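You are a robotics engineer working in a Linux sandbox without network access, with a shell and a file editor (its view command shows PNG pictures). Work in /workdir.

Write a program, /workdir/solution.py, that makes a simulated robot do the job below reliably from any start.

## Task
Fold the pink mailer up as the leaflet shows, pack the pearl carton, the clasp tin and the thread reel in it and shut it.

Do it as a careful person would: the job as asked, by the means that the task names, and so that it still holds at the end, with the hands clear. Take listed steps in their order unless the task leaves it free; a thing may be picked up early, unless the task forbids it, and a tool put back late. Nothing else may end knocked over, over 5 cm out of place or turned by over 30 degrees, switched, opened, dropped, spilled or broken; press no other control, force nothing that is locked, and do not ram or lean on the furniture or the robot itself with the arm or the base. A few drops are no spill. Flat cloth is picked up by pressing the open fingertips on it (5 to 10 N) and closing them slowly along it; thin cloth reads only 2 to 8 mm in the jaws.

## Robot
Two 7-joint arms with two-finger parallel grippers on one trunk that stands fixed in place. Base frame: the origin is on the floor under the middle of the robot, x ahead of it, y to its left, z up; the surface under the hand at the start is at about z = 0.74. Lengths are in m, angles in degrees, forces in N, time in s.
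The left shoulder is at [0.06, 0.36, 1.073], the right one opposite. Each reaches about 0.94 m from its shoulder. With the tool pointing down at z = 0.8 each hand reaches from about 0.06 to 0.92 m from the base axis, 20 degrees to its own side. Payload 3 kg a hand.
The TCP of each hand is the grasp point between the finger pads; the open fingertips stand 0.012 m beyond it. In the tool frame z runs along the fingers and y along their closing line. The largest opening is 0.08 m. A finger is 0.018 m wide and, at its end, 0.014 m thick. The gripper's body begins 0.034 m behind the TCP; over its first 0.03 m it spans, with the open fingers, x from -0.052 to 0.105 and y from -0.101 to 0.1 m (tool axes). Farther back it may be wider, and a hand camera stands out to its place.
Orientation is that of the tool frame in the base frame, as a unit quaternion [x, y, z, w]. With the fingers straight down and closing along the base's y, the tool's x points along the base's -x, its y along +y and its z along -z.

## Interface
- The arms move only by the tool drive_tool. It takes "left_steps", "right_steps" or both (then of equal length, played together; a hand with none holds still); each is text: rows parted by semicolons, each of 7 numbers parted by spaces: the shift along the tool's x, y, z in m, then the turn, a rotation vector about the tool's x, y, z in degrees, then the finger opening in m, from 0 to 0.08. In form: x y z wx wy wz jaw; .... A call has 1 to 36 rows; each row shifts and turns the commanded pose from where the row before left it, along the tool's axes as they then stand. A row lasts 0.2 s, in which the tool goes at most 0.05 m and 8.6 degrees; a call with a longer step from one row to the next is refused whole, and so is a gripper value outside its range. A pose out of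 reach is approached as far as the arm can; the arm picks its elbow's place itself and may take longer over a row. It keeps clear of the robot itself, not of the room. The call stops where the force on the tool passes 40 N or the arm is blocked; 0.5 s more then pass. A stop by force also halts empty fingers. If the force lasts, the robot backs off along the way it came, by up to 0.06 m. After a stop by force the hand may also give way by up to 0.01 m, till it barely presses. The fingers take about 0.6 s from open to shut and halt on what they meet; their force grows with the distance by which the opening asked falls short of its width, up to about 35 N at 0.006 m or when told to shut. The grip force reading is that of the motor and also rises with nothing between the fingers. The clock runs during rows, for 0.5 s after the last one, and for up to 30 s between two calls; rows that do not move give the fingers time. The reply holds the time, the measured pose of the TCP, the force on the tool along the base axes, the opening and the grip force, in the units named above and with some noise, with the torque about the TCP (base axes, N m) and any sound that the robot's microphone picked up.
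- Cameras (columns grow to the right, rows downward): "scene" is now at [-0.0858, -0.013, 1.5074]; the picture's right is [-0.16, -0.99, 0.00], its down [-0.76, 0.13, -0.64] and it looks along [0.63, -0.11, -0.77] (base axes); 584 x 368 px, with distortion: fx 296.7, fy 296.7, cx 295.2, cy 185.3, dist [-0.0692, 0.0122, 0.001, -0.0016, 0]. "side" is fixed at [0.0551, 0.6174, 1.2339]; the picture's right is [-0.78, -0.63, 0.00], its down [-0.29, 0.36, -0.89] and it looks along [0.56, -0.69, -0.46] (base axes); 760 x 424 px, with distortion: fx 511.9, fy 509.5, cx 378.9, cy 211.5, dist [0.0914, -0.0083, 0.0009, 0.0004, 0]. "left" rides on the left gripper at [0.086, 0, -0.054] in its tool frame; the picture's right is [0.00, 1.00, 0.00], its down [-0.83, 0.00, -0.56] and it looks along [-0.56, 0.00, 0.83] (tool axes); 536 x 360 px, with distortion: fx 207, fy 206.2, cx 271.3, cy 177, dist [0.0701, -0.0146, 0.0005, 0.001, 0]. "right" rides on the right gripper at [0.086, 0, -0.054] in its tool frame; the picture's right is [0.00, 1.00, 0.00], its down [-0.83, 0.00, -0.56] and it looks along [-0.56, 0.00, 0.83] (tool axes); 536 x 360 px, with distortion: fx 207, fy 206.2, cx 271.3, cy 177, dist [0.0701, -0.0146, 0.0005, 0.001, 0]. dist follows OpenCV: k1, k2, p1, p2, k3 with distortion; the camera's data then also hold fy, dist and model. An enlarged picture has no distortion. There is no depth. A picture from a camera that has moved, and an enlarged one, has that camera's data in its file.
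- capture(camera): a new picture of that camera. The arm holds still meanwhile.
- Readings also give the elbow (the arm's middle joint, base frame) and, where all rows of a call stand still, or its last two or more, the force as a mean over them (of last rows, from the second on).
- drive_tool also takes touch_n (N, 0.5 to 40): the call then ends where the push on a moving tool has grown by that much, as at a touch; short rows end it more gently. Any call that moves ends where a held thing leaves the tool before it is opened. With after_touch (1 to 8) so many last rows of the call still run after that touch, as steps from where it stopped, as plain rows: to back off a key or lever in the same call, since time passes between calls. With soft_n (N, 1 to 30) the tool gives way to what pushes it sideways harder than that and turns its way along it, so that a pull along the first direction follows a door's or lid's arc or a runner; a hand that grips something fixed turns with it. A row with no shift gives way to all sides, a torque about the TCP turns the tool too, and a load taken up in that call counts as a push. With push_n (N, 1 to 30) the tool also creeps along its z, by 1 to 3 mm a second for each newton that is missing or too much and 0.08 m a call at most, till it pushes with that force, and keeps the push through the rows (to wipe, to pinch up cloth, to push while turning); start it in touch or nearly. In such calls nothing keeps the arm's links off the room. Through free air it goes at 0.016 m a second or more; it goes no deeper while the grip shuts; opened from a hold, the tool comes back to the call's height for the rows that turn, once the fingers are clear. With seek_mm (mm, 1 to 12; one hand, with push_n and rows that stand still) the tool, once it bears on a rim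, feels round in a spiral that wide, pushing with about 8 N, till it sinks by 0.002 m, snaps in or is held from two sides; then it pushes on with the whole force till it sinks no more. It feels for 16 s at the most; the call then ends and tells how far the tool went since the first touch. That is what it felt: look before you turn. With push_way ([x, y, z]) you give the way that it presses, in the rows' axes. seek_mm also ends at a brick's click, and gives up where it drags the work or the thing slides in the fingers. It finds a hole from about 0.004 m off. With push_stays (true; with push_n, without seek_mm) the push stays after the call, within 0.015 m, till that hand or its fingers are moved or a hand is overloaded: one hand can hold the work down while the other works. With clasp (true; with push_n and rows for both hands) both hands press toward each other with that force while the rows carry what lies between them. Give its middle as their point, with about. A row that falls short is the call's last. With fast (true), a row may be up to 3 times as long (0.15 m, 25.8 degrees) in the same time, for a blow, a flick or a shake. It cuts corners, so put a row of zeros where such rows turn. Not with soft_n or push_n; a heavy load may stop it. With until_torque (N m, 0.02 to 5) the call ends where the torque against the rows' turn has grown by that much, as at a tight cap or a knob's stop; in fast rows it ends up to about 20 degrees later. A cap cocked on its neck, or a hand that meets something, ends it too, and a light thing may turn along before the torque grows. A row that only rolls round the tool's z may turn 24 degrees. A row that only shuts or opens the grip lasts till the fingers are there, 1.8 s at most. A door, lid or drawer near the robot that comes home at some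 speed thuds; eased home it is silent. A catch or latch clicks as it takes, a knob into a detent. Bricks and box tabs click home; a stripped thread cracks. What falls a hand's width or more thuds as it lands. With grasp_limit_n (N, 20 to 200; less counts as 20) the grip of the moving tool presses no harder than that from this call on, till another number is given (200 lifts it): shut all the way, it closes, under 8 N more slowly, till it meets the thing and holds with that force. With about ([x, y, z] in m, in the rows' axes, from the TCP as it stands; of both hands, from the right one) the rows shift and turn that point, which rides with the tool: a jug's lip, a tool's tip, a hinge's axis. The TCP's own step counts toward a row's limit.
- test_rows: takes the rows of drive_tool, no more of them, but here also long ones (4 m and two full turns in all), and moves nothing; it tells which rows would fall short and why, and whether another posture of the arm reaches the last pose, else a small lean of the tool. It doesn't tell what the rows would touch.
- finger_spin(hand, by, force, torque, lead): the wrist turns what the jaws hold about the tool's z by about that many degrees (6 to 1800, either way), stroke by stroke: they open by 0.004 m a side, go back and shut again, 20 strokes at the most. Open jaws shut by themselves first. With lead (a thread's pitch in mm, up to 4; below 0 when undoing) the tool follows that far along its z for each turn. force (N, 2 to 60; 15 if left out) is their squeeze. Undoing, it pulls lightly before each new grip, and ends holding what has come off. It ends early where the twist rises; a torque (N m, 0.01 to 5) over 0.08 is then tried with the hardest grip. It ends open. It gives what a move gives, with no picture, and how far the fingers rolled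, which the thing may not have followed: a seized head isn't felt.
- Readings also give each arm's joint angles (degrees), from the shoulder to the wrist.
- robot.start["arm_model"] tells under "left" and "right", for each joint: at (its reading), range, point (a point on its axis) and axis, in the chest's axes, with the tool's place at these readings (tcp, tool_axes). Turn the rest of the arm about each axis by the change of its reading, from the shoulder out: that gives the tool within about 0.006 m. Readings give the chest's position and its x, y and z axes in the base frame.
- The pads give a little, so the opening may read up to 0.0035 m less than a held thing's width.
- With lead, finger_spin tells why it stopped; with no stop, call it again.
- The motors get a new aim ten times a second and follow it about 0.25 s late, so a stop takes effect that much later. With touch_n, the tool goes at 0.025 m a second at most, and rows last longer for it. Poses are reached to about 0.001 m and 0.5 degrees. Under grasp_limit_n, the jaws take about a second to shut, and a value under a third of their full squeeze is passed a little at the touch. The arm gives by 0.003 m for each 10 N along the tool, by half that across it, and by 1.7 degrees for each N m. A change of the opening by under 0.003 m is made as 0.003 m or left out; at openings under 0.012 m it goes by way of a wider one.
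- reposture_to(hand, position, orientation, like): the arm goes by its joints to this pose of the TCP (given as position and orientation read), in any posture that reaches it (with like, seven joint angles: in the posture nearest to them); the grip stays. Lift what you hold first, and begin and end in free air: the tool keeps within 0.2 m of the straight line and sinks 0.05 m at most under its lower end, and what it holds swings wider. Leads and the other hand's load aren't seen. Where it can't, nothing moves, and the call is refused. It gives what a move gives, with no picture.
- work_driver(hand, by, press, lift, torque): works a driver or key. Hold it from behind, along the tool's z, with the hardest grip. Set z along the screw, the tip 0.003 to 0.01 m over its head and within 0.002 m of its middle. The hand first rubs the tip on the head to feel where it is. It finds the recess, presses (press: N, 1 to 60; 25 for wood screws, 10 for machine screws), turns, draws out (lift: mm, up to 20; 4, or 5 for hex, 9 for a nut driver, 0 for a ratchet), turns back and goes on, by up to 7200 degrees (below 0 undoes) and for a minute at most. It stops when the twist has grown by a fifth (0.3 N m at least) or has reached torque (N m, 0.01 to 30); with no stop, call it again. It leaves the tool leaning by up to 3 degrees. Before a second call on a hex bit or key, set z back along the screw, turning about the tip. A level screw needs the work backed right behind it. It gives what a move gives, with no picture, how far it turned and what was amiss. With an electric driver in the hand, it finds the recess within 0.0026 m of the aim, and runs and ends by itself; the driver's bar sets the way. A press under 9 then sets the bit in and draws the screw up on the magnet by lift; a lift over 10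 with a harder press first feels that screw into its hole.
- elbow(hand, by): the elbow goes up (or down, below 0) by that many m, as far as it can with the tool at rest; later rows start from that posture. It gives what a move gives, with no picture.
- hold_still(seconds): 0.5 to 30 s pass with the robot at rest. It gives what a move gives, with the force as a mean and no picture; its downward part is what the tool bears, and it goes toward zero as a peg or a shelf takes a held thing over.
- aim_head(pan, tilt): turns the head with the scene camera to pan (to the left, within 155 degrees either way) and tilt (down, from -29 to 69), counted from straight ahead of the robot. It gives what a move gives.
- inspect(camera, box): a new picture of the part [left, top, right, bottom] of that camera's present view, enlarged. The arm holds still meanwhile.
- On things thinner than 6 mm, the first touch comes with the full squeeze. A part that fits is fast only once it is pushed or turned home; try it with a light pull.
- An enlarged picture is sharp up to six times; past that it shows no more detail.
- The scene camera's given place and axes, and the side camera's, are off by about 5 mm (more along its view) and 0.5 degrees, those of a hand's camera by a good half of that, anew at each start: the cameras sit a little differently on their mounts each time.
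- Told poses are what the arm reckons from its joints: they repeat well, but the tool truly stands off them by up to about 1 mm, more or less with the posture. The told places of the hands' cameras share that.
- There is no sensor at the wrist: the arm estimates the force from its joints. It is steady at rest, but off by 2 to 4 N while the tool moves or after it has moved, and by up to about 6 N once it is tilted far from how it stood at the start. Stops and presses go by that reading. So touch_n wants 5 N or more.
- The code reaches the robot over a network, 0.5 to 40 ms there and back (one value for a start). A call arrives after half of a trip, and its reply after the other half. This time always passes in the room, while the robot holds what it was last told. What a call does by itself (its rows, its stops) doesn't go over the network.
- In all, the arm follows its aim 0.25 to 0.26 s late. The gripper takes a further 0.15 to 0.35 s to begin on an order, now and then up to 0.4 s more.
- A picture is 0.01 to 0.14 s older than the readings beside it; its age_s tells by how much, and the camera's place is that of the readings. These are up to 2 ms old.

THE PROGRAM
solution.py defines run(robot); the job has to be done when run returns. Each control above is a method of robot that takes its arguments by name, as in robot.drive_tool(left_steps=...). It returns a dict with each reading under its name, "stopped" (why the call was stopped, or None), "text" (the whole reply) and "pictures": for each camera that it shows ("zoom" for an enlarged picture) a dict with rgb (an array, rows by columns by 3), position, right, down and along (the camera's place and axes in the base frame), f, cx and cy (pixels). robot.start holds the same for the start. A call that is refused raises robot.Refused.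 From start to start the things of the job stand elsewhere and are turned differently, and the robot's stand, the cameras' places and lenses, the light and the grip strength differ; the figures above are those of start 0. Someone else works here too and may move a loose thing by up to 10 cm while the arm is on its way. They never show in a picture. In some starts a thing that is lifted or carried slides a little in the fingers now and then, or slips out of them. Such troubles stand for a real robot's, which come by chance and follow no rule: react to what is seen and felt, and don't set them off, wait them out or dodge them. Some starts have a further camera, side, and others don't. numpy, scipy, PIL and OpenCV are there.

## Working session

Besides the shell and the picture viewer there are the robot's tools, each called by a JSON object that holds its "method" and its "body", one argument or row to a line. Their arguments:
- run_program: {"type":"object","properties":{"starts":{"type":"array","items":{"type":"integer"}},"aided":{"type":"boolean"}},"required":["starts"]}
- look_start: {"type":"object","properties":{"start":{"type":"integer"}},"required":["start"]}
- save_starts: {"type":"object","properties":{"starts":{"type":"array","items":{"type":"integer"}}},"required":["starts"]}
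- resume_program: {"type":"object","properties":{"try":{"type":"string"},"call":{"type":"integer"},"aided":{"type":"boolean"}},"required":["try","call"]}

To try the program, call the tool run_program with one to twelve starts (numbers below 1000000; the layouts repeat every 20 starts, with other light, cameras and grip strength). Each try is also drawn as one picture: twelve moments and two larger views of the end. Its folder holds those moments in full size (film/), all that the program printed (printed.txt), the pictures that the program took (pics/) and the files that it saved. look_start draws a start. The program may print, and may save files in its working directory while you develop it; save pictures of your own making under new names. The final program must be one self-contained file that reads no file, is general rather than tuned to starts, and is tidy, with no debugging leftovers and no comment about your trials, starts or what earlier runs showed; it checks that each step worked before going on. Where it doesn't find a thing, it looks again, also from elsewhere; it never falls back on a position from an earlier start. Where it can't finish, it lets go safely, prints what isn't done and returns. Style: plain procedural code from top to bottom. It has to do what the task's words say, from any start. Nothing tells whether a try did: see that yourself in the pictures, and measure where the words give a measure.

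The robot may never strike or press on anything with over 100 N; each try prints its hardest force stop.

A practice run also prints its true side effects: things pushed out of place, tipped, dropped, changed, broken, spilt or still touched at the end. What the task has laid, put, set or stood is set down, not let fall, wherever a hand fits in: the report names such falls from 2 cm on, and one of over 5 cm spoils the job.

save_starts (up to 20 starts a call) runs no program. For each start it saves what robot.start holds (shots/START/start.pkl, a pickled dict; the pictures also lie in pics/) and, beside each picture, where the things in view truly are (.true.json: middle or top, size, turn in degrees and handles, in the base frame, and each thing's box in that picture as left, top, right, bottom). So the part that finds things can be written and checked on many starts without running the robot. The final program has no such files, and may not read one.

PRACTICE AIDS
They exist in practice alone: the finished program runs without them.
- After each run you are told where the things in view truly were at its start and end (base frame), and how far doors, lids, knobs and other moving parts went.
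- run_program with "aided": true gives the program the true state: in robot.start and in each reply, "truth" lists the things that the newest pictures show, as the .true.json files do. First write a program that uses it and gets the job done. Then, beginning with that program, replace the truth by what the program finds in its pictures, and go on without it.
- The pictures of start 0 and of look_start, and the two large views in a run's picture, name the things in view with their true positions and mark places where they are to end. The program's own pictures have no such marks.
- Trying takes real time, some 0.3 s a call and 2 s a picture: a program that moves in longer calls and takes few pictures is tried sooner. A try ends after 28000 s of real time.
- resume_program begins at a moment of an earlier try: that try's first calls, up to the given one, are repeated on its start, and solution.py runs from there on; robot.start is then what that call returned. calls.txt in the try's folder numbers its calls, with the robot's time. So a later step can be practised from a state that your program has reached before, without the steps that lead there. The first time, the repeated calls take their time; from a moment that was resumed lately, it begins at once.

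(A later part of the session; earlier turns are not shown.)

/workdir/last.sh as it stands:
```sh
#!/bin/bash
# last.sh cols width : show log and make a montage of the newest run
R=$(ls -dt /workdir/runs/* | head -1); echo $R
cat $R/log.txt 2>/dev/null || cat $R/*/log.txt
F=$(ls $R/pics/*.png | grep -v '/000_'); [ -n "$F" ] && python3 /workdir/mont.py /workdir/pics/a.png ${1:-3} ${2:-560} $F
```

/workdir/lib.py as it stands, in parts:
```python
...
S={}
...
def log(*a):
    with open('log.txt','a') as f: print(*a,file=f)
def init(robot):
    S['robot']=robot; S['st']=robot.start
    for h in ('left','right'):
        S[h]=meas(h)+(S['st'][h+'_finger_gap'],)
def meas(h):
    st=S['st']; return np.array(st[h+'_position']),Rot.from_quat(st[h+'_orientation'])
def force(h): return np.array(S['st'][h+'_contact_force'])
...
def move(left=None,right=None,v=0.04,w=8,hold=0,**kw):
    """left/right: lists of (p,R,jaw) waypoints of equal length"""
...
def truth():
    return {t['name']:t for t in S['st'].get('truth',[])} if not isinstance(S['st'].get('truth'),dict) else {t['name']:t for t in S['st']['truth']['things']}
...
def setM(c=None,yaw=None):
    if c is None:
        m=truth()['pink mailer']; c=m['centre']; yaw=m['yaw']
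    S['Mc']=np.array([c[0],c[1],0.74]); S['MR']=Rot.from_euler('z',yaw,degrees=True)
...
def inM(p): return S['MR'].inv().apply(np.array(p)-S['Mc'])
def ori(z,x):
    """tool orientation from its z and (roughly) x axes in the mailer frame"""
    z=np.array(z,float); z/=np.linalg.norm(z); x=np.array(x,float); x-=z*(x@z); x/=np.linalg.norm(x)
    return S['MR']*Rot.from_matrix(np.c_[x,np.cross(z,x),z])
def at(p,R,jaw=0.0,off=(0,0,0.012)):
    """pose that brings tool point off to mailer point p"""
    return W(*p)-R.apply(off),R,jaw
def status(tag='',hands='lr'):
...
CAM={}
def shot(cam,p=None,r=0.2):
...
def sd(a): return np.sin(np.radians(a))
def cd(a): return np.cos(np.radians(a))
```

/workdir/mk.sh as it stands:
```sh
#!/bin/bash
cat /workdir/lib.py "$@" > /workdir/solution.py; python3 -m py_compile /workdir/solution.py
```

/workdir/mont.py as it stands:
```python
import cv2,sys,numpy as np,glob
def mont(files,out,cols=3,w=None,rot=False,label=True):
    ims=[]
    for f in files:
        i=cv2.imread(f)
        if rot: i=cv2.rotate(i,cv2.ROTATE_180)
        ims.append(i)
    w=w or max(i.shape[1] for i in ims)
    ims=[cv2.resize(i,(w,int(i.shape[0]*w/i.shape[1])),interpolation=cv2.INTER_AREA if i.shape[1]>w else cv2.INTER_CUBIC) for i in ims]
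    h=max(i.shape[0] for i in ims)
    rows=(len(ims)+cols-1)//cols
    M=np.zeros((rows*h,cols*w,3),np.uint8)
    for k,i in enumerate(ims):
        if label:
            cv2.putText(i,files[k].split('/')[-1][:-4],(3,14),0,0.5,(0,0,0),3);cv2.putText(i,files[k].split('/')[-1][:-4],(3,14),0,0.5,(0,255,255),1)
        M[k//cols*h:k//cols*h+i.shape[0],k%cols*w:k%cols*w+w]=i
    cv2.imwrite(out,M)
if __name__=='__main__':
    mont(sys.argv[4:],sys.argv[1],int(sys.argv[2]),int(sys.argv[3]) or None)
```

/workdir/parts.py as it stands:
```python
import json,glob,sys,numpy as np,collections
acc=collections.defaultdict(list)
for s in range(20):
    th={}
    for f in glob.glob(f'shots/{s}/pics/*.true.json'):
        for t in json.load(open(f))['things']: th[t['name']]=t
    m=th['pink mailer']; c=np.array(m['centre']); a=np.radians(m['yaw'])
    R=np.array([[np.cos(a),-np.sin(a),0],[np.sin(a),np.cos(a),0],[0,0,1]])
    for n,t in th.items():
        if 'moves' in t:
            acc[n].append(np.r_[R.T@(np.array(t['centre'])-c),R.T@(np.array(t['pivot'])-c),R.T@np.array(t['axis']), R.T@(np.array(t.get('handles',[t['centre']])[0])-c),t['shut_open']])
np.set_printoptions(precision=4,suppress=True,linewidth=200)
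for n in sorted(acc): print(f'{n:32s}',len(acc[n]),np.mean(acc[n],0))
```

```bash
cd /workdir; python3 mont.py pics/a.png 4 420 runs/002_start0/pics/0{04,05,06,07,08,09,10,11,12}_zoom.png runs/002_start0/pics/015_left.png runs/002_start0/pics/016_zoom.png runs/002_start0/pics/022_left.png; python3 parts.py; python3 -c "
import json
d=json.load(open('shots/0/pics/000_scene.true.json'))
print({k:v for k,v in d.items() if k!='things'})
for t in d['things'][:8]: print(t)
"
```

```text
pink mailer back wall            20 [-0.      0.0856  0.      0.      0.054   0.      0.9991  0.0005  0.     -0.      0.0856  0.     90.      0.    ]
pink mailer front wall           12 [ 0.0001 -0.0851  0.      0.     -0.0538  0.     -0.998  -0.0015  0.      0.0001 -0.0851  0.     90.      0.    ]
pink mailer left back ear        17 [-0.1087  0.0842  0.     -0.0849  0.0864  0.      0.0012  0.9991  0.     -0.1269  0.0803  0.     90.      0.    ]
pink mailer left front ear       11 [-0.1083 -0.0841  0.     -0.0847 -0.0862  0.     -0.0014  0.999   0.     -0.1267 -0.0804  0.     90.      0.    ]
pink mailer left inner wall      9 [-0.189   0.0002  0.     -0.1582  0.      0.      0.0012  0.9995  0.     -0.2123 -0.      0.     90.      0.    ]
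pink mailer left lid wing        13 [-0.1003  0.1696  0.     -0.0772  0.1678  0.      0.0008  0.9995  0.     -0.1231  0.1801  0.     90.      0.    ]
pink mailer left outer wall      16 [-0.1199 -0.      0.     -0.0882 -0.      0.     -0.0006  0.9989  0.     -0.1199 -0.      0.     90.      0.    ]
pink mailer left wall top        13 [-0.1547  0.0001  0.     -0.1512  0.0002  0.      0.0007  0.9992  0.     -0.1547  0.0001  0.     90.      0.    ]
pink mailer lid                  15 [ 0.0001  0.1694  0.      0.      0.117   0.      0.9991 -0.0019  0.      0.0001  0.1694  0.     90.      0.    ]
pink mailer right back ear       9 [ 0.1084  0.0845  0.      0.0847  0.0865  0.      0.0035 -0.9979  0.      0.1267  0.0805  0.     90.      0.    ]
pink mailer right front ear      10 [ 0.1089 -0.0839  0.      0.0847 -0.0861  0.      0.0018 -0.9989  0.      0.1271 -0.08    0.     90.      0.    ]
pink mailer right inner wall     7 [ 0.1891 -0.      0.      0.1581 -0.0003  0.     -0.0012 -1.0001  0.      0.2122 -0.      0.     90.      0.    ]
pink mailer right lid wing       6 [ 0.0996  0.1697  0.      0.0766  0.1678  0.      0.0022 -0.9976  0.      0.1224  0.1803  0.     90.      0.    ]
pink mailer right outer wall     12 [ 0.12    0.0001  0.      0.0883  0.0001  0.      0.0015 -0.9984  0.      0.12    0.0001  0.     90.      0.    ]
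pink mailer right wall top       7 [ 0.155   0.0001  0.      0.1512  0.0002  0.      0.0017 -0.9998  0.      0.155   0.0001  0.     90.      0.    ]
pink mailer tuck flap            5 [-0.      0.2496  0.     -0.0002  0.2216  0.      0.9994 -0.0016  0.      0.0001  0.2697  0.     90.      0.    ]
{'time_s': 0.0}
{'name': 'pink mailer', 'centre': [0.509, 0.07, 0.741], 'size': [0.176, 0.108, 0.003], 'yaw': -86.0, 'tilt': 0, 'foot_top_z': [0.74, 0.743], 'box': [213, 183, 271, 219]}
{'name': 'pearl carton', 'centre': [0.628, -0.228, 0.759], 'size': [0.075, 0.05, 0.018], 'yaw': -80.0, 'tilt': 0, 'foot_top_z': [0.75, 0.768], 'box': [312, 152, 336, 170]}
{'name': 'pink mailer inside', 'top': [0.513, 0.07, 0.743], 'size': [0.132, 0.081], 'yaw': -86.0}
{'name': 'clasp tin', 'centre': [0.549, -0.242, 0.758], 'size': [0.049, 0.049, 0.017], 'yaw': -84.0, 'tilt': 0, 'foot_top_z': [0.75, 0.767], 'box': [326, 170, 341, 184]}
{'name': 'thread reel', 'centre': [0.469, -0.242, 0.758], 'size': [0.048, 0.048, 0.017], 'yaw': -84.0, 'tilt': 0, 'foot_top_z': [0.75, 0.767], 'box': [331, 188, 347, 203]}
{'name': 'beige project board', 'centre': [0.549, -0.237, 0.745], 'size': [0.13, 0.26, 0.01], 'yaw': -84.0, 'tilt': 0, 'foot_top_z': [0.74, 0.75], 'box': [302, 150, 364, 214]}
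{'name': 'pink mailer right inner wall', 'centre': [0.522, -0.119, 0.741], 'handles': [[0.524, -0.142, 0.741]], 'moves': 'turns', 'axis': [-1.0, -0.07, 0.0], 'pivot': [0.52, -0.088, 0.741], 'now': 0.0, 'shut_open': [90.0, 0.0], 'box': [286, 177, 311, 204]}
{'name': 'pink mailer back wall', 'centre': [0.595, 0.075, 0.741], 'moves': 'turns', 'axis': [0.07, -1.0, 0.0], 'pivot': [0.563, 0.073, 0.741], 'now': -0.0, 'shut_open': [90.0, 0.0], 'box': [213, 170, 264, 191]}
```

View /workdir/pics/a.png

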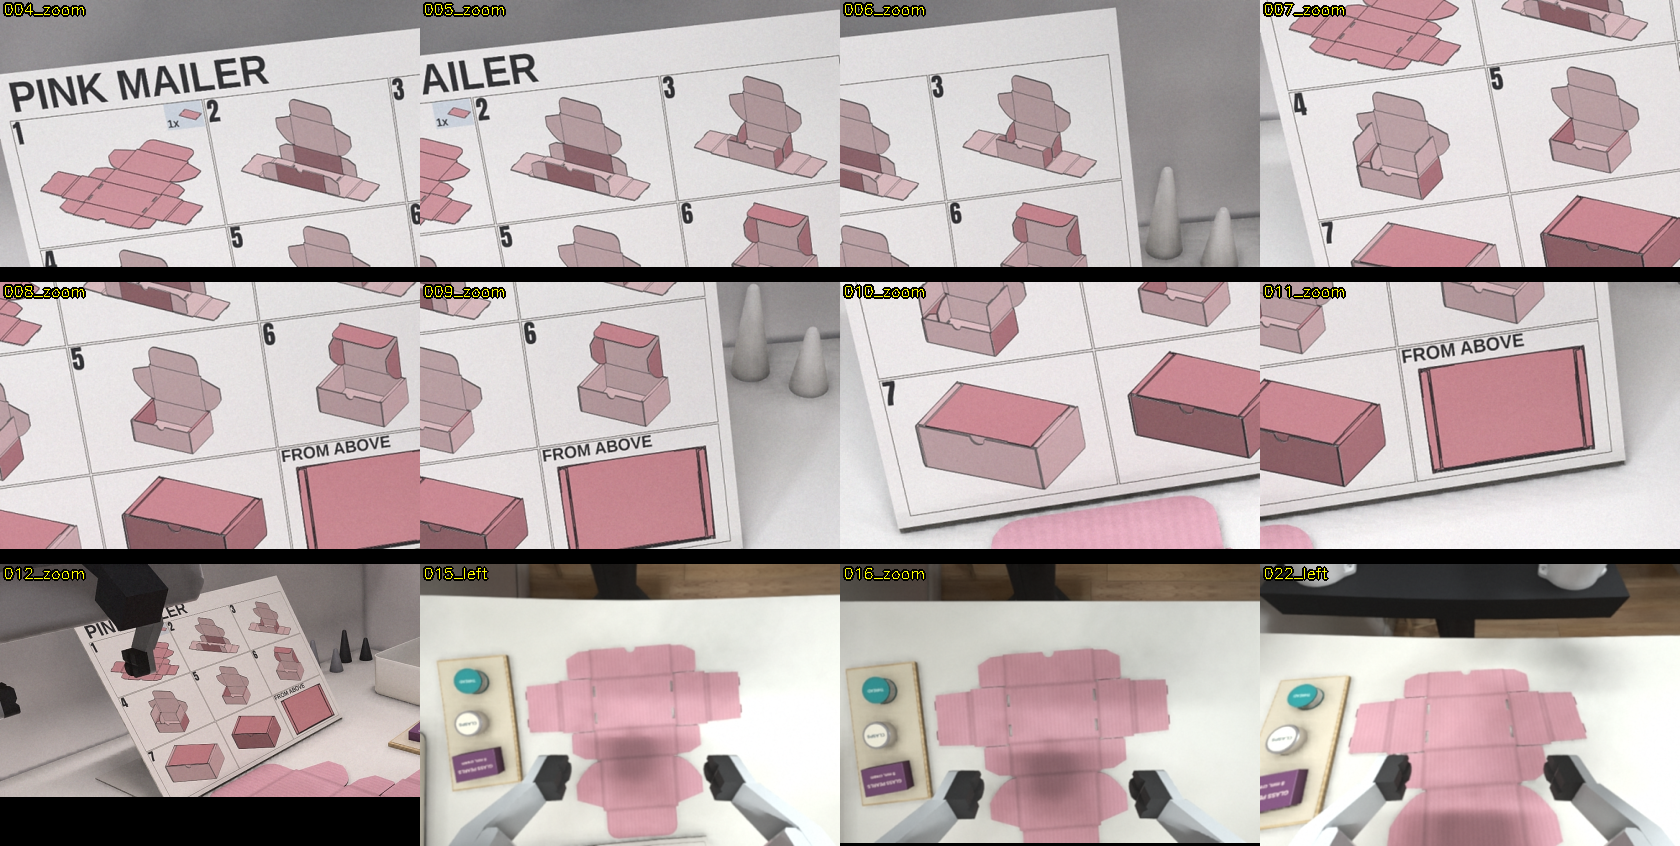

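```bash
cd /workdir; cat > exp/e10.py <<'EOF'
def run(robot):
    init(robot); setM()
    X=0.04; L=0.063
    Rr=ori([0,-0.5,-1],[0.001,1,0])
    H=lambda z: at((X-0.03,0.045,z),Rr,0.0,(0.009,0,0.012))
    move(left=at((-0.1,0.05,0.15),ori([0,0,-1],[-1,0,0]),0.0))
    move(left=H(0.1),right=at((X+0.1,-0.14,0.1),ori([0,0,-1],[0,-1,0]))); move(left=H(0.012),right=at((X,-0.14,0.1),ori([0,0,-1],[0,-1,0])),v=0.02)
    move(left=H(-0.003),v=0.002); status('down')
    FW=lambda: truth()['pink mailer front wall']['now']
    Rl=ori([0.0,0,-1],[0,-1,0])
    def P(z,i): return at((X,-0.054-np.sqrt(L*L-max(z,0)**2)+i,z-0.011),Rl,0,(-0.009,0,0.012))
    setM(); move(right=P(0.02,-0.004),v=0.02);move(right=P(-0.0003,-0.004),v=0.004)
    i=0
    while i<0.012:
        i+=0.001; move(right=P(-0.0003,i),hold=1)
        if -S['MR'].inv().apply(force('right'))[1]>8: break
    for z in np.r_[0.002,0.004,0.006,0.008,0.010,0.013,0.016,0.02,0.025,0.03,0.035,0.04]:
        move(right=P(z,i),hold=1)
        p,R=meas('right')
        log('z %.1f'%(z*1000),(inM(p+R.apply([-0.009,0,.012]))*1000).round(1),S['MR'].inv().apply(force('right')).round(1),FW())
    def Q(th,i=0.002):
        if th>90:
            r=0.052
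            return at((X,-0.054-(r*cd(th)+0.0015*sd(th))-0.009,r*sd(th)+0.0015-0.0015*cd(th)),Rl)
        return at((X,-0.054-(L*cd(th)+0.0015*sd(th))-0.009+i,L*sd(th)-0.011),Rl)
    a=FW()
    for tgt in (45,60,90,110,130):
        for t in np.arange(a,tgt+2.5,5)[1:]:
            move(right=Q(t,0.002+0.002*(t<50)),hold=1)
            log('  t %.0f'%t,S['MR'].inv().apply(force('right')).round(1),FW())
        status('at %d'%tgt,'r')
        for t in np.arange(tgt,0,-5)[1:]:
            move(right=Q(t,0.001),hold=1); a=FW()
            log('  back t %.0f'%t,S['MR'].inv().apply(force('right')).round(1),a)
            if a>t+6: break
        S['st']=robot.hold_still(seconds=10); status('later',''); a=t
    shot('scene');shot('scene',(0,-0.06,0.03),0.2)
EOF
./mk.sh exp/e10.py
```

```text
(no output)
```

{"method": "resume_program", "body": {
  "try": "runs/017_start0",
  "call": 16,
  "aided": true
}}

```text
start 0: the program ran to its end; ended at 204 s after 140 calls; force stops 0; side effects: mailer is still touched; picture: runs/019_start0/film.png
truly, at the start (base frame, m): pink mailer middle [0.509, 0.07, 0.741], turned -86.0 degrees; pearl carton middle [0.628, -0.228, 0.759], turned -80.0 degrees; pink mailer inside top [0.513, 0.07, 0.743], turned -86.0 degrees; clasp tin middle [0.549, -0.242, 0.758], turned -84.0 degrees; thread reel middle [0.469, -0.242, 0.758], turned -84.0 degrees; beige project board middle [0.549, -0.237, 0.745], turned -84.0 degrees; pink mailer right inner wall middle [0.522, -0.119, 0.741], turned to 0.0 degrees (shut 90.0, open 0.0); pink mailer back wall middle [0.595, 0.075, 0.741], turned to -0.0 degrees (shut 90.0, open 0.0); pink mailer left back ear middle [0.586, 0.184, 0.741], turned to 0.0 degrees (shut 90.0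, open 0.0); pink mailer right wall top middle [0.52, -0.085, 0.741], turned to 0.0 degrees (shut 90.0, open 0.0); pink mailer left lid wing middle [0.672, 0.181, 0.741], turned to 0.0 degrees (shut 90.0, open 0.0); pink mailer left outer wall middle [0.501, 0.189, 0.741], turned to -0.0 degrees (shut 90.0, open 0.0); pink mailer lid middle [0.678, 0.081, 0.741], turned to -0.0 degrees (shut 90.0, open 0.0); teal t-shirt middle [0.706, -0.462, 0.776], its own corners (two of the hem, then the upper outer ends) [[0.71, -0.541, 0.745], [0.702, -0.469, 0.745], [0.804, -0.412, 0.745], [0.629, -0.516, 0.745]], the middle of its top edge [0.729, -0.378, 0.749], 20% lying open; pink mailer left wall top middle [0.499, 0.224, 0.741], turned to 0.0 degrees (shut 90.0, open 0.0); pink mailer right front ear middle [0.433, -0.045, 0.741], turned to -0.0 degrees (shut 90.0, open 0.0)
truly, at the end (base frame, m): pink mailer middle [0.387, 0.117, 0.741], turned -88.0 degrees; pearl carton middle [0.628, -0.228, 0.759], turned -80.0 degrees; pink mailer inside top [0.391, 0.117, 0.743], turned -88.0 degrees; clasp tin middle [0.549, -0.242, 0.758], turned -84.0 degrees; thread reel middle [0.469, -0.242, 0.758], turned -84.0 degrees; pink mailer back wall middle [0.472, 0.12, 0.741], turned to 0.0 degrees (shut 90.0, open 0.0); pink mailer front wall middle [0.322, 0.114, 0.771], turned to 69.3 degrees (shut 90.0, open 0.0); pink mailer right front ear middle [0.326, 0.006, 0.77], turned to 0.0 degrees (shut 90.0, open 0.0); pink mailer right back ear middle [0.475, 0.011, 0.742], turned to 0.0 degrees (shut 90.0, open 0.0); pink mailer right outer wall middle [0.391, -0.003, 0.742], turned to 0.5 degrees (shut 90.0, open 0.0); pink mailer left back ear middle [0.467, 0.228, 0.742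], turned to 0.0 degrees (shut 90.0, open 0.0); pink mailer lid middle [0.556, 0.123, 0.741], turned to -0.0 degrees (shut 90.0, open 0.0); pink mailer left outer wall middle [0.382, 0.237, 0.742], turned to 0.5 degrees (shut 90.0, open 0.0); pink mailer right wall top middle [0.392, -0.038, 0.742], turned to -0.0 degrees (shut 90.0, open 0.0); pink mailer left front ear middle [0.318, 0.223, 0.77], turned to 0.0 degrees (shut 90.0, open 0.0); pink mailer right lid wing middle [0.56, 0.023, 0.742], turned to 0.0 degrees (shut 90.0, open 0.0)
truly, parts that move: pink mailer right inner wall turns from 90 (shut) to 0 (open) degrees: 0 at the start, 0 to 0 on the way, -0 at the end; pink mailer back wall turns from 90 (shut) to 0 (open) degrees: -0 at the start, -0 to 4.9 on the way, 0 at the end; pink mailer left back ear turns from 90 (shut) to 0 (open) degrees: 0 at the start, 0 to 0 on the way, 0 at the end; pink mailer right wall top turns from 90 (shut) to 0 (open) degrees: 0 at the start, 0 to 0 on the way, -0 at the end; pink mailer left lid wing turns from 90 (shut) to 0 (open) degrees: 0 at the start, 0 to 0 on the way, 0 at the end; pink mailer left outer wall turns from 90 (shut) to 0 (open) degrees: -0 at the start, -0 to 0.9 on the way, 0.5 at the end; pink mailer lid turns from 90 (shut) to 0 (open) degrees: -0 at the start, -0 to -0 on the way, -0 at the end; pink mailer left wall top turns from 90 (shut) to 0 (open) degrees: 0 at the start, 0 to 0 on the way, -0 at the end
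```

```bash
cd /workdir; ./last.sh 2 700
```

```text
/workdir/runs/019_start0
down      l[8.8 37.1 6.8] F[-7 -2 18] r[39.4 -140.5 99.7] F[-1 -1 -1] M(0 0 1 y0 t0)
z 2.0 [  39.9 -116.4  -10.8] [ 0.5 -7.5  0.5] 1.1
z 4.0 [  40.1 -116.2   -8.6] [-0.4 -5.9 -0.9] 3.2
z 6.0 [  40.2 -115.9   -6.2] [ 0.3 -5.2 -1.4] 5.0
z 8.0 [  40.1 -116.    -4.1] [ 0.8 -5.2 -1.8] 5.5
z 10.0 [  40.  -115.7   -2.2] [ 0.3 -7.1 -1.5] 6.2
z 13.0 [  40.2 -115.3    0.9] [ 0.2 -7.7 -1.3] 6.9
z 16.0 [  40.2 -114.9    3.1] [ 0.  -8.5 -1.3] 7.6
z 20.0 [  39.9 -114.3    7.3] [ 1.6 -9.2 -1.5] 9.2
z 25.0 [  39.7 -113.1   12.6] [  0.9 -10.9  -0.6] 11.4
z 30.0 [  39.6 -111.2   17.4] [  1.  -11.8  -0.3] 14.1
z 35.0 [  39.6 -108.3   22.7] [  0.9 -10.4  -0.1] 22.2
z 40.0 [  39.8 -101.8   28. ] [ 0.2 -5.8  0.2] 37.6
  t 43 [ 0.4 -5.8  0.6] 40.6
at 45     r[39.6 -108.6 30.8] F[0 -6 1] FW=41 LOW=1 M(1 3 2 y0 t1) ROW=1
  back t 40 [ 0.1 -2.9  0.1] 36.2
  back t 35 [-0.6 -1.5  0.2] 31.2
  back t 30 [ 0.2 -2.5  1.7] 27.0
  back t 25 [-0.3 -3.   1.3] 20.7
  back t 20 [ 0.4 -2.   0.9] 16.5
  back t 15 [-0.  -0.6  1.2] 15.5
  back t 10 [ 1.  -0.9  1.4] 15.5
  back t 5 [ 0.2 -1.4  1.6] 15.5
later     FW=16 M(1 3 1 y0 t0) ROW=1
  t 10 [-0.8 -3.3  1.5] 16.2
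  t 15 [ 0.2 -2.   1.6] 20.1
  t 20 [-0.2 -2.1  1.3] 24.5
  t 25 [-0.6 -2.7  0.5] 27.1
  t 30 [-1.3 -3.9  0.5] 31.7
  t 35 [-2.1 -4.8  1. ] 34.9
  t 40 [-0.9 -5.7  0.7] 38.9
  t 45 [-0.7 -6.1  0.7] 44.1
  t 50 [-0.9 -5.5  0.7] 45.8
  t 55 [-0.9 -6.1  0.8] 51.9
  t 60 [ 0.1 -4.9  0.2] 56.9
at 60     r[39.0 -95.0 43.0] F[0 -5 0] BW=1 FW=57 M(1 3 3 y0 t1)
  back t 55 [ 0.3 -3.2 -0.2] 52.3
  back t 50 [-1.7 -2.7  0.1] 47.4
  back t 45 [ 0.3 -2.4  0.2] 43.0
  back t 40 [-0.7 -2.8  1.2] 37.0
  back t 35 [-0.7 -2.   1.5] 33.4
  back t 30 [-0.3 -0.5  1.4] 28.3
  back t 25 [-0.3 -0.3  0.9] 26.0
  back t 20 [-0.2 -0.5  1.4] 26.0
  back t 15 [-0.3 -0.9  1.5] 26.0
later     FW=26 M(1 2 1 y0 t0)
  t 20 [-0.5 -1.6  0.5] 25.9
  t 25 [-0.2 -2.8  0.6] 29.1
  t 30 [-1.  -4.   0.8] 32.9
  t 35 [ 0.9 -4.   0.5] 37.4
  t 40 [ 0.4 -4.8  1. ] 42.0
  t 45 [ 0.8 -3.9  0.9] 46.6
  t 50 [ 0.5 -3.3  0.3] 48.8
  t 55 [-0.4 -3.9  0.4] 52.8
  t 60 [ 0.7 -3.6  0.2] 58.2
  t 65 [ 1.1 -3.1  0.4] 62.8
  t 70 [ 1.4 -3.6  0.2] 69.2
  t 75 [ 1.9 -4.1  0.1] 74.3
  t 80 [ 0.4 -3.9  0.5] 79.6
  t 85 [ 0.4 -4.1  0.6] 84.4
  t 90 [-0.1 -4.1  0.7] 89.7
at 90     r[39.1 -62.9 51.8] F[-0 -4 1] FW=90 M(1 2 2 y0 t0)
  back t 85 [-1.2 -3.   1. ] 83.9
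  back t 80 [-1.6 -2.2  1.4] 79.0
  back t 75 [-1.  -1.8 -0.2] 74.1
  back t 70 [-1.5 -1.1  0.8] 68.9
  back t 65 [-0.8  0.   1.7] 64.3
  back t 60 [-2.  -1.   1.2] 58.7
  back t 55 [-1.3 -1.   0.8] 53.9
  back t 50 [-1.4 -1.4  0.8] 48.7
  back t 45 [-0.9 -0.5  0.2] 44.5
  back t 40 [-0.1 -0.8  0.5] 44.5
  back t 35 [ 0.5 -0.4 -0.7] 44.5
later     FW=44 M(1 2 1 y0 t0)
  t 40 [ 0.5 -0.3 -0.3] 44.5
  t 45 [ 0.1 -1.2  0. ] 47.6
  t 50 [ 0.5 -0.1  0.1] 50.1
  t 55 [-0.4 -1.7  0.2] 54.8
  t 60 [ 1.3 -2.2  1.3] 60.1
  t 65 [ 1.7 -1.4  0.3] 65.2
  t 70 [ 0.3 -1.3 -0.4] 70.4
  t 75 [-0.4 -2.3  0.1] 74.9
  t 80 [-1.  -3.1 -0.2] 79.8
  t 85 [-0.5 -3.5 -0.3] 84.9
  t 90 [ 0.7 -3.2  0.5] 89.8
  t 95 [ 0.2 -3.9  0. ] 92.5
  t 100 [-0.  -4.   0.5] 97.6
  t 105 [-0.3 -4.   0.8] 102.3
  t 110 [-1.2 -2.7  1.7] 107.7
at 110    r[39.0 -47.3 50.3] F[-1 -3 2] FW=108 M(1 2 1 y0 t0)
  back t 105 [-1.4 -2.4  1.2] 102.7
  back t 100 [-1.3 -1.3  1.1] 97.7
  back t 95 [-1.7 -2.5  1.8] 92.5
  back t 90 [-0.4 -1.3  1.9] 89.5
  back t 85 [-1.1 -2.2  1. ] 84.0
  back t 80 [-1.9 -2.5  1.2] 79.0
  back t 75 [-1.  -2.1  0.5] 74.5
  back t 70 [-1.2 -2.7  0.4] 69.5
  back t 65 [-0.6 -1.2  0.6] 63.9
  back t 60 [-0.6 -1.2  1.5] 59.2
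  back t 55 [-1.2 -0.5  1.6] 56.6
  back t 50 [-0.6 -0.8  1.9] 56.6
later     FW=57 M(1 2 1 y0 t0)
  t 55 [ 0.1 -0.9  2. ] 56.6
  t 60 [-1.1 -2.1  0.8] 60.6
  t 65 [-0.5 -0.9  0.4] 65.2
  t 70 [-1.5 -2.   0.5] 70.7
  t 75 [-0.7 -1.4  0. ] 75.7
  t 80 [-0.2 -1.5 -0.2] 80.2
  t 85 [-0.2 -1.7 -0.3] 84.9
  t 90 [-0.5 -2.1  0.6] 90.1
  t 95 [-0.7 -2.   0.4] 92.9
  t 100 [-0.6 -3.2  0.8] 97.8
  t 105 [ 0.2 -3.9  0.9] 102.8
  t 110 [-0.3 -4.2  1.2] 107.7
  t 115 [-0.5 -4.9  2.7] 113.0
  t 120 [-0.1 -3.6  2.2] 118.2
  t 125 [-0.6 -2.9  2.7] 123.7
  t 130 [-0.4 -3.1  3.5] 128.3
at 130    r[39.2 -30.7 42.5] F[-0 -3 4] FW=128 M(1 2 1 y0 t0)
  back t 125 [-0.8 -3.1  3.2] 123.4
  back t 120 [-1.  -2.6  2.8] 118.0
  back t 115 [-0.2 -2.3  2.4] 113.3
  back t 110 [-1.2 -3.2  1.5] 108.5
  back t 105 [-1.1 -3.4  1.6] 103.4
  back t 100 [-1.1 -1.8  0.9] 98.2
  back t 95 [-1.7 -1.  -0.1] 93.1
  back t 90 [-1.8 -0.9  0.3] 89.7
  back t 85 [-1.5 -0.8  0.2] 84.6
  back t 80 [-1.  -0.5  0.6] 79.6
  back t 75 [-0.7 -0.4  1. ] 74.6
  back t 70 [-1.1  0.   1.6] 70.0
  back t 65 [-0.6 -0.2  1.5] 69.3
  back t 60 [-1.1 -0.6  1.2] 69.3
later     FW=69 M(1 2 1 y0 t0)
```

```bash
cd /workdir; cat >> lib.py <<'EOF'
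def part(n): return truth().get('pink mailer '+n)
def ang(n):
    t=part(n); return t['now'] if t else float('nan')
def tip(h,off=(0,0,0.012)):
    p,R=meas(h); return inM(p+R.apply(off))
def FM(h): return S['MR'].inv().apply(force(h))
def seeall():
    rb=S['robot']; r_=rb.capture(camera='scene'); CAM['scene']=r_['pictures']['scene']; S['st']=dict(S['st'],truth=r_.get('truth',[]))
EOF
cat > exp/e11.py <<'EOF'
def run(robot):
    init(robot); setM()
    Rr=ori([0,0,-1],[1,0,0]); Rl=ori([0,0,-1],[-1,0,0])
    move(left=at((-0.25,-0.1,0.3),Rl,0.0),right=at((0.25,-0.1,0.3),Rr,0.08))
    seeall(); log(len(truth()))
    E=-0.2205
    P=lambda x,z: at((x,0,z),Rl,0,(-0.0087,0,0.012))
    H=lambda z,x=0: at((x,0,z),Rr,0.075)
    move(left=P(E-0.01,0.03),right=H(0.03))
    for tag,press,inward,v in (('A',0.002,0.15,0.002),('B',0.002,0.3,0.002),('C',0.003,0.15,0.002),('D',0.002,0.15,0.005)):
        setM(); move(left=P(E-0.004,0.008),right=H(0.008),v=0.01)
        move(left=P(E-0.004,0.0005),right=H(0.003-press),v=0.002,hold=1); status(tag+' down')
        i=-0.004
        while i<0.01:
            i+=0.001; move(left=P(E+i,0.0005),hold=1)
            if FM('left')[0]<-4: break
        status('i %.0f'%(i*1000))
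        for z in (0.003,0.006,0.010,0.015,0.020):
            move(left=P(E+i+0.132-np.sqrt(0.132**2-z*z)+inward*z,z),v=v)
            t=part('left inner wall'); status('z%.0f h%.1f'%(z*1000,inM(t['handles'][0])[2]*1000),'l')
        p=S['left']; move(left=(p[0]+S['MR'].apply([-0.02,0,0]),p[1],0.0),v=0.005); move(right=H(0.01),v=0.004)
EOF
./mk.sh exp/e11.py
```

```text
(no output)
```

{"method": "run_program", "body": {
  "starts": [0],
  "aided": true
}}

```text
start 0: the program ran to its end; ended at 58 s after 52 calls; force stops 0; side effects: none; picture: runs/020_start0/film.png
truly, at the start (base frame, m): pink mailer middle [0.509, 0.07, 0.741], turned -86.0 degrees; pearl carton middle [0.628, -0.228, 0.759], turned -80.0 degrees; pink mailer inside top [0.513, 0.07, 0.743], turned -86.0 degrees; clasp tin middle [0.549, -0.242, 0.758], turned -84.0 degrees; thread reel middle [0.469, -0.242, 0.758], turned -84.0 degrees; beige project board middle [0.549, -0.237, 0.745], turned -84.0 degrees; pink mailer right inner wall middle [0.522, -0.119, 0.741], turned to 0.0 degrees (shut 90.0, open 0.0); pink mailer back wall middle [0.595, 0.075, 0.741], turned to -0.0 degrees (shut 90.0, open 0.0); pink mailer left back ear middle [0.586, 0.184, 0.741], turned to 0.0 degrees (shut 90.0, open 0.0); pink mailer right wall top middle [0.52, -0.085, 0.741], turned to 0.0 degrees (shut 90.0, open 0.0); pink mailer left lid wing middle [0.672, 0.181, 0.741], turned to 0.0 degrees (shut 90.0, open 0.0); pink mailer left outer wall middle [0.501, 0.189, 0.741], turned to -0.0 degrees (shut 90.0, open 0.0); pink mailer lid middle [0.678, 0.081, 0.741], turned to -0.0 degrees (shut 90.0, open 0.0); teal t-shirt middle [0.706, -0.462, 0.776], its own corners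 (two of the hem, then the upper outer ends) [[0.71, -0.541, 0.745], [0.702, -0.469, 0.745], [0.804, -0.412, 0.745], [0.629, -0.516, 0.745]], the middle of its top edge [0.729, -0.378, 0.749], 20% lying open; pink mailer left wall top middle [0.499, 0.224, 0.741], turned to 0.0 degrees (shut 90.0, open 0.0); pink mailer right front ear middle [0.433, -0.045, 0.741], turned to -0.0 degrees (shut 90.0, open 0.0)
truly, at the end (base frame, m): pink mailer middle [0.509, 0.068, 0.742], turned -86.0 degrees; pearl carton middle [0.628, -0.228, 0.759], turned -80.0 degrees; pink mailer inside top [0.513, 0.069, 0.743], turned -86.0 degrees; clasp tin middle [0.549, -0.242, 0.758], turned -84.0 degrees; thread reel middle [0.469, -0.242, 0.758], turned -84.0 degrees; pink mailer left inner wall middle [0.496, 0.257, 0.743], turned to 0.1 degrees (shut 90.0, open 0.0); pink mailer front wall middle [0.424, 0.062, 0.742], turned to 0.0 degrees (shut 90.0, open 0.0); pink mailer back wall middle [0.595, 0.074, 0.742], turned to -0.0 degrees (shut 90.0, open 0.0); pink mailer left wall top middle [0.498, 0.223, 0.742], turned to 0.2 degrees (shut 90.0, open 0.0); pink mailer right outer wall middle [0.518, -0.051, 0.742], turned to 0.0 degrees (shut 90.0, open 0.0); pink mailer left outer wall middle [0.501, 0.188, 0.742], turned to 0.7 degrees (shut 90.0, open 0.0); pink mailer right front ear middle [0.433, -0.046, 0.742], turned to 0.0 degrees (shut 90.0, open 0.0); pink mailer right back ear middle [0.601, -0.034, 0.742], turned to 0.0 degrees (shut 90.0, open 0.0); pink mailer left front ear middle [0.418, 0.171, 0.742], turned to 0.0 degrees (shut 90.0, open 0.0); pink mailer left back ear middle [0.585, 0.183, 0.742], turned to 0.0 degrees (shut 90.0, open 0.0); pink mailer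 right wall top middle [0.52, -0.086, 0.742], turned to -0.0 degrees (shut 90.0, open 0.0)
truly, parts that move: pink mailer right inner wall turns from 90 (shut) to 0 (open) degrees: 0 at the start, 0 to 0 on the way, 0 at the end; pink mailer back wall turns from 90 (shut) to 0 (open) degrees: -0 at the start, -0 to -0 on the way, -0 at the end; pink mailer left back ear turns from 90 (shut) to 0 (open) degrees: 0 at the start, 0 to 0 on the way, 0 at the end; pink mailer right wall top turns from 90 (shut) to 0 (open) degrees: 0 at the start, 0 to 0 on the way, -0 at the end; pink mailer left lid wing turns from 90 (shut) to 0 (open) degrees: 0 at the start, 0 to 0 on the way, 0 at the end; pink mailer left outer wall turns from 90 (shut) to 0 (open) degrees: -0 at the start, -0 to 0.8 on the way, 0.7 at the end; pink mailer lid turns from 90 (shut) to 0 (open) degrees: -0 at the start, -0 to -0 on the way, -0 at the end; pink mailer left wall top turns from 90 (shut) to 0 (open) degrees: 0 at the start, 0 to 0.2 on the way, 0.2 at the end
```

```bash
cd /workdir; ./last.sh 2 700
```

```text
/workdir/runs/020_start0
16
A down    l[-233.1 0.9 0.4] F[-4 -1 -2] r[-0.2 0.6 3.0] F[-0 -1 2] g74.9 M(0 1 1 y0 t0)
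i 4       l[-226.0 0.6 0.8] F[-5 0 -1] r[0.2 0.7 3.0] F[1 -0 3] g75.0 M(1 1 1 y0 t0)
z3 h3.0   l[-225.8 0.4 3.0] F[-5 2 -1] M(1 1 1 y0 t0)
z6 h3.0   l[-223.6 0.6 5.9] F[-3 -0 -0] LOW=1 M(1 1 1 y0 t0)
z10 h3.0  l[-222.8 0.0 9.8] F[-4 0 -2] LOW=1 M(1 1 1 y0 t0)
z15 h3.0  l[-221.7 0.2 14.5] F[-5 -1 -2] LOW=1 M(1 1 1 y0 t0)
z20 h3.0  l[-220.5 1.0 20.0] F[-2 -1 1] LOW=1 M(1 1 1 y0 t0)
B down    l[-233.2 0.5 0.0] F[-3 -2 1] r[-0.2 0.4 2.9] F[0 -2 4] g74.9 M(0 1 1 y0 t0)
i -1      l[-229.7 0.3 0.1] F[-4 -1 -0] r[-0.2 0.4 2.9] F[-0 -2 4] g74.9 M(0 1 1 y0 t0)
z3 h3.0   l[-229.7 0.6 2.7] F[-4 -1 1] M(0 1 1 y0 t0)
z6 h3.0   l[-228.5 0.5 5.5] F[-5 -1 -2] M(0 1 1 y0 t0)
z10 h3.0  l[-226.3 1.2 9.7] F[-5 0 -1] M(0 1 1 y0 t0)
z15 h3.0  l[-225.0 0.4 14.9] F[-3 -0 -1] M(0 1 1 y0 t0)
z20 h3.0  l[-222.6 0.2 19.3] F[-2 3 -1] M(0 1 1 y0 t0)
C down    l[-232.8 0.1 0.1] F[-3 1 0] r[-0.4 0.7 2.8] F[-0 -2 7] g75.0 M(0 0 1 y0 t0)
i -3      l[-231.8 0.9 0.1] F[-5 2 0] r[-0.4 0.7 2.8] F[-0 -2 7] g75.0 M(0 0 1 y0 t0)
z3 h3.0   l[-231.6 1.1 2.6] F[-2 -0 0] M(0 0 1 y0 t0)
z6 h3.0   l[-230.9 0.4 5.6] F[-1 2 1] M(0 0 1 y0 t0)
z10 h3.0  l[-230.0 0.1 9.1] F[-2 -1 -0] M(0 0 1 y0 t0)
z15 h3.0  l[-229.0 0.7 14.8] F[-3 -0 -1] M(0 0 1 y0 t0)
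z20 h3.0  l[-227.8 0.8 19.4] F[-2 -1 -1] M(0 0 1 y0 t0)
D down    l[-232.6 0.8 0.3] F[-5 -0 0] r[-0.2 0.6 3.0] F[0 0 4] g74.9 M(-1 1 1 y0 t0)
i -3      l[-231.7 0.7 0.4] F[-4 1 1] r[-0.2 0.6 3.0] F[0 0 4] g74.9 M(-1 0 1 y0 t0)
z3 h3.0   l[-231.8 0.9 2.6] F[-5 2 -0] M(-1 0 1 y0 t0)
z6 h3.0   l[-230.7 0.1 5.7] F[-2 -1 -2] M(-1 0 1 y0 t0)
z10 h3.0  l[-230.1 1.0 9.8] F[-3 1 -0] M(-1 0 1 y0 t0)
z15 h3.0  l[-229.3 0.5 14.7] F[-4 -0 1] M(-1 0 1 y0 t0)
z20 h3.0  l[-227.2 1.1 19.4] F[-2 -1 0] M(-1 0 1 y0 t0)
```

```bash
cd /workdir; cat > exp/e11.py <<'EOF'
def run(robot):
    init(robot); setM()
    Rr=ori([0,0,-1],[1,0,0]); Rl=ori([0,0,-1],[-1,0,0])
    move(left=at((-0.3,-0.1,0.3),Rl,0.0),right=at((0.25,-0.1,0.3),Rr,0.08))
    seeall(); log(len(truth()))
    E=-0.217
    P=lambda x,z: at((x,0,z),Rl,0,(-0.0087,0,0.012))
    H=lambda z,x=0: at((x,0,z),Rr,0.075)
    move(left=P(E-0.01,0.03),right=H(0.03))
    for tag,press,inward,v in (('A',0.002,0.15,0.002),('B',0.002,0.3,0.002),('C',0.0035,0.15,0.002),('D',0.002,0.2,0.005),('E',0.001,0.3,0.002)):
        setM(); move(left=P(E-0.004,0.008),right=H(0.008),v=0.01)
        move(left=P(E-0.004,0.0005),right=H(0.003-press),v=0.002,hold=1); status(tag+' down')
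        i=0.002
        move(left=P(E+i,0.0005),v=0.002,hold=1)
        status('i %.0f'%(i*1000))
        for z in (0.003,0.006,0.010,0.015,0.020):
            move(left=P(E+i+0.132-np.sqrt(0.132**2-z*z)+inward*z,z),v=v)
            t=part('left outer wall'); status('z%.0f h%.1f'%(z*1000,inM(t['centre'])[2]*1000),'l')
        p=S['left']; move(left=(p[0]+S['MR'].apply([-0.02,0,0]),p[1],0.0),v=0.005); move(right=H(0.01),v=0.004)
EOF
./mk.sh exp/e11.py
```

```text
(no output)
```

{"method": "run_program", "body": {
  "starts": [0],
  "aided": true
}}

```text
start 0: the program ran to its end; ended at 63 s after 53 calls; force stops 0; side effects: none; picture: runs/021_start0/film.png
truly, at the start (base frame, m): pink mailer middle [0.509, 0.07, 0.741], turned -86.0 degrees; pearl carton middle [0.628, -0.228, 0.759], turned -80.0 degrees; pink mailer inside top [0.513, 0.07, 0.743], turned -86.0 degrees; clasp tin middle [0.549, -0.242, 0.758], turned -84.0 degrees; thread reel middle [0.469, -0.242, 0.758], turned -84.0 degrees; beige project board middle [0.549, -0.237, 0.745], turned -84.0 degrees; pink mailer right inner wall middle [0.522, -0.119, 0.741], turned to 0.0 degrees (shut 90.0, open 0.0); pink mailer back wall middle [0.595, 0.075, 0.741], turned to -0.0 degrees (shut 90.0, open 0.0); pink mailer left back ear middle [0.586, 0.184, 0.741], turned to 0.0 degrees (shut 90.0, open 0.0); pink mailer right wall top middle [0.52, -0.085, 0.741], turned to 0.0 degrees (shut 90.0, open 0.0); pink mailer left lid wing middle [0.672, 0.181, 0.741], turned to 0.0 degrees (shut 90.0, open 0.0); pink mailer left outer wall middle [0.501, 0.189, 0.741], turned to -0.0 degrees (shut 90.0, open 0.0); pink mailer lid middle [0.678, 0.081, 0.741], turned to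 -0.0 degrees (shut 90.0, open 0.0); teal t-shirt middle [0.706, -0.462, 0.776], its own corners (two of the hem, then the upper outer ends) [[0.71, -0.541, 0.745], [0.702, -0.469, 0.745], [0.804, -0.412, 0.745], [0.629, -0.516, 0.745]], the middle of its top edge [0.729, -0.378, 0.749], 20% lying open; pink mailer left wall top middle [0.499, 0.224, 0.741], turned to 0.0 degrees (shut 90.0, open 0.0); pink mailer right front ear middle [0.433, -0.045, 0.741], turned to -0.0 degrees (shut 90.0, open 0.0)
truly, at the end (base frame, m): pink mailer middle [0.514, 0.054, 0.742], turned -84.0 degrees; pearl carton middle [0.628, -0.228, 0.759], turned -80.0 degrees; pink mailer inside top [0.518, 0.054, 0.743], turned -84.0 degrees; clasp tin middle [0.549, -0.242, 0.758], turned -84.0 degrees; thread reel middle [0.469, -0.242, 0.758], turned -84.0 degrees; pink mailer left inner wall middle [0.496, 0.242, 0.743], turned to 0.4 degrees (shut 90.0, open 0.0); pink mailer back wall middle [0.599, 0.062, 0.741], turned to -0.0 degrees (shut 90.0, open 0.0); pink mailer front wall middle [0.429, 0.046, 0.742], turned to 0.0 degrees (shut 90.0, open 0.0); pink mailer left wall top middle [0.499, 0.208, 0.742], turned to 0.6 degrees (shut 90.0, open 0.0); pink mailer left outer wall middle [0.502, 0.173, 0.742], turned to 0.7 degrees (shut 90.0, open 0.0); pink mailer right outer wall middle [0.525, -0.065, 0.742], turned to 0.0 degrees (shut 90.0, open 0.0); pink mailer left back ear middle [0.587, 0.17, 0.742], turned to 0.0 degrees (shut 90.0, open 0.0); pink mailer left front ear middle [0.42, 0.154, 0.742], turned to 0.0 degrees (shut 90.0, open 0.0); pink mailer right back ear middle [0.608, -0.046, 0.742], turned to 0.0 degrees (shut 90.0, open 0.0); pink mailer right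 front ear middle [0.441, -0.062, 0.742], turned to 0.0 degrees (shut 90.0, open 0.0); pink mailer right wall top middle [0.529, -0.1, 0.742], turned to -0.0 degrees (shut 90.0, open 0.0)
truly, parts that move: pink mailer right inner wall turns from 90 (shut) to 0 (open) degrees: 0 at the start, 0 to 0 on the way, 0 at the end; pink mailer back wall turns from 90 (shut) to 0 (open) degrees: -0 at the start, -0 to -0 on the way, -0 at the end; pink mailer left back ear turns from 90 (shut) to 0 (open) degrees: 0 at the start, 0 to 0 on the way, 0 at the end; pink mailer right wall top turns from 90 (shut) to 0 (open) degrees: 0 at the start, 0 to 0 on the way, -0 at the end; pink mailer left lid wing turns from 90 (shut) to 0 (open) degrees: 0 at the start, 0 to 0 on the way, 0 at the end; pink mailer left outer wall turns from 90 (shut) to 0 (open) degrees: -0 at the start, -0 to 1.5 on the way, 0.7 at the end; pink mailer lid turns from 90 (shut) to 0 (open) degrees: -0 at the start, -0 to -0 on the way, -0 at the end; pink mailer left wall top turns from 90 (shut) to 0 (open) degrees: 0 at the start, 0 to 0.6 on the way, 0.6 at the end
```

```bash
cd /workdir; ./last.sh 2 700
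```

```text
/workdir/runs/021_start0
16
A down    l[-229.9 0.6 0.2] F[-4 1 -1] r[-0.2 0.4 3.0] F[0 -1 2] g74.9 M(0 1 1 y0 t0)
i 2       l[-224.9 0.6 0.1] F[-6 0 -2] r[0.3 0.7 3.0] F[2 -0 3] g75.0 M(2 1 1 y0 t0)
z3 h2.0   l[-224.4 0.7 2.2] F[-8 1 -2] M(3 1 1 y0 t0)
z6 h2.0   l[-222.5 0.5 6.1] F[-3 -1 -1] LOW=1 M(3 1 1 y0 t0)
z10 h2.0  l[-221.9 -0.1 10.0] F[-3 -0 1] LOW=1 M(3 1 1 y0 t0)
z15 h2.0  l[-220.8 0.4 14.5] F[-2 -0 -2] LOW=1 M(3 1 1 y0 t0)
z20 h2.0  l[-219.4 1.0 19.9] F[-3 -2 -2] LOW=1 M(3 1 1 y0 t0)
B down    l[-230.1 0.6 0.3] F[-3 -1 -1] r[-0.1 0.4 2.9] F[0 -2 4] g74.9 M(-1 0 1 y0 t0)
i 2       l[-225.6 0.5 0.0] F[-7 -0 1] r[0.7 1.0 2.8] F[2 -1 4] g75.0 M(1 1 1 y0 t0)
z3 h2.0   l[-223.8 0.3 2.4] F[-5 -1 -1] M(3 1 1 y1 t0)
z6 h2.0   l[-222.3 0.9 5.4] F[-7 -1 0] LOW=1 M(4 1 1 y1 t0)
z10 h2.0  l[-220.4 0.5 9.2] F[-2 -0 1] M(4 1 1 y1 t0)
z15 h2.0  l[-218.6 1.0 14.5] F[-4 0 0] M(4 1 1 y1 t0)
z20 h2.0  l[-216.3 0.3 20.0] F[-2 1 -1] M(4 1 1 y1 t0)
C down    l[-229.4 0.3 0.6] F[-4 1 0] r[-0.1 0.4 2.8] F[0 -2 6] g75.0 M(0 0 1 y0 t0)
i 2       l[-225.5 0.0 0.0] F[-9 -1 1] r[0.6 1.0 2.9] F[2 -1 7] g75.0 M(1 1 1 y0 t0)
z3 h2.0   l[-224.9 0.3 2.0] F[-9 0 -1] LOW=1 M(2 1 1 y0 t0)
z6 h2.0   l[-222.3 0.7 6.1] F[-3 -0 0] LOW=1 M(2 1 1 y0 t0)
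z10 h2.0  l[-222.0 0.4 9.3] F[-3 -1 -1] LOW=1 M(2 1 1 y0 t0)
z15 h2.0  l[-220.2 0.6 14.5] F[-4 1 -1] LOW=1 M(2 1 1 y0 t0)
z20 h2.0  l[-219.2 1.0 20.1] F[-4 -1 -0] LOW=1 M(2 1 1 y0 t0)
D down    l[-229.3 0.5 0.3] F[-3 -0 -0] r[0.1 0.1 2.9] F[-0 -0 5] g74.9 M(0 0 1 y0 t0)
i 2       l[-225.1 -0.1 0.0] F[-7 -0 2] r[0.9 0.6 2.8] F[3 -1 6] g75.0 M(2 -0 1 y0 t0)
z3 h2.0   l[-224.0 0.2 2.8] F[-7 -1 -1] LOW=2 M(3 1 1 y0 t0)
z6 h2.0   l[-222.8 0.2 5.8] F[-4 -0 0] M(3 1 1 y0 t0)
z10 h2.0  l[-221.2 -0.2 9.8] F[-3 -1 -1] M(3 1 1 y0 t0)
z15 h2.0  l[-220.2 -0.0 14.5] F[-4 -2 1] M(3 1 1 y0 t0)
z20 h2.0  l[-218.4 -0.4 19.6] F[-5 -0 -1] M(3 1 1 y0 t0)
E down    l[-229.5 -0.4 0.2] F[-4 -1 1] r[-0.2 0.0 2.8] F[1 -1 4] g74.9 M(0 0 1 y0 t0)
i 2       l[-224.7 -0.2 0.3] F[-5 -1 2] r[0.7 0.3 2.9] F[2 -1 5] g75.0 M(2 -0 1 y0 t0)
z3 h2.0   l[-223.1 0.0 2.2] F[-5 -0 0] LOW=1 M(4 1 1 y0 t0)
z6 h2.0   l[-222.5 -0.1 5.5] F[-5 -2 -1] M(4 1 1 y1 t0)
z10 h2.0  l[-220.5 -0.5 9.3] F[-3 1 1] M(4 1 1 y1 t0)
z15 h2.0  l[-218.1 -0.3 14.3] F[-4 -1 1] M(4 1 1 y1 t0)
z20 h2.0  l[-215.7 -0.7 19.6] F[-4 1 0] M(4 1 1 y1 t0)
```

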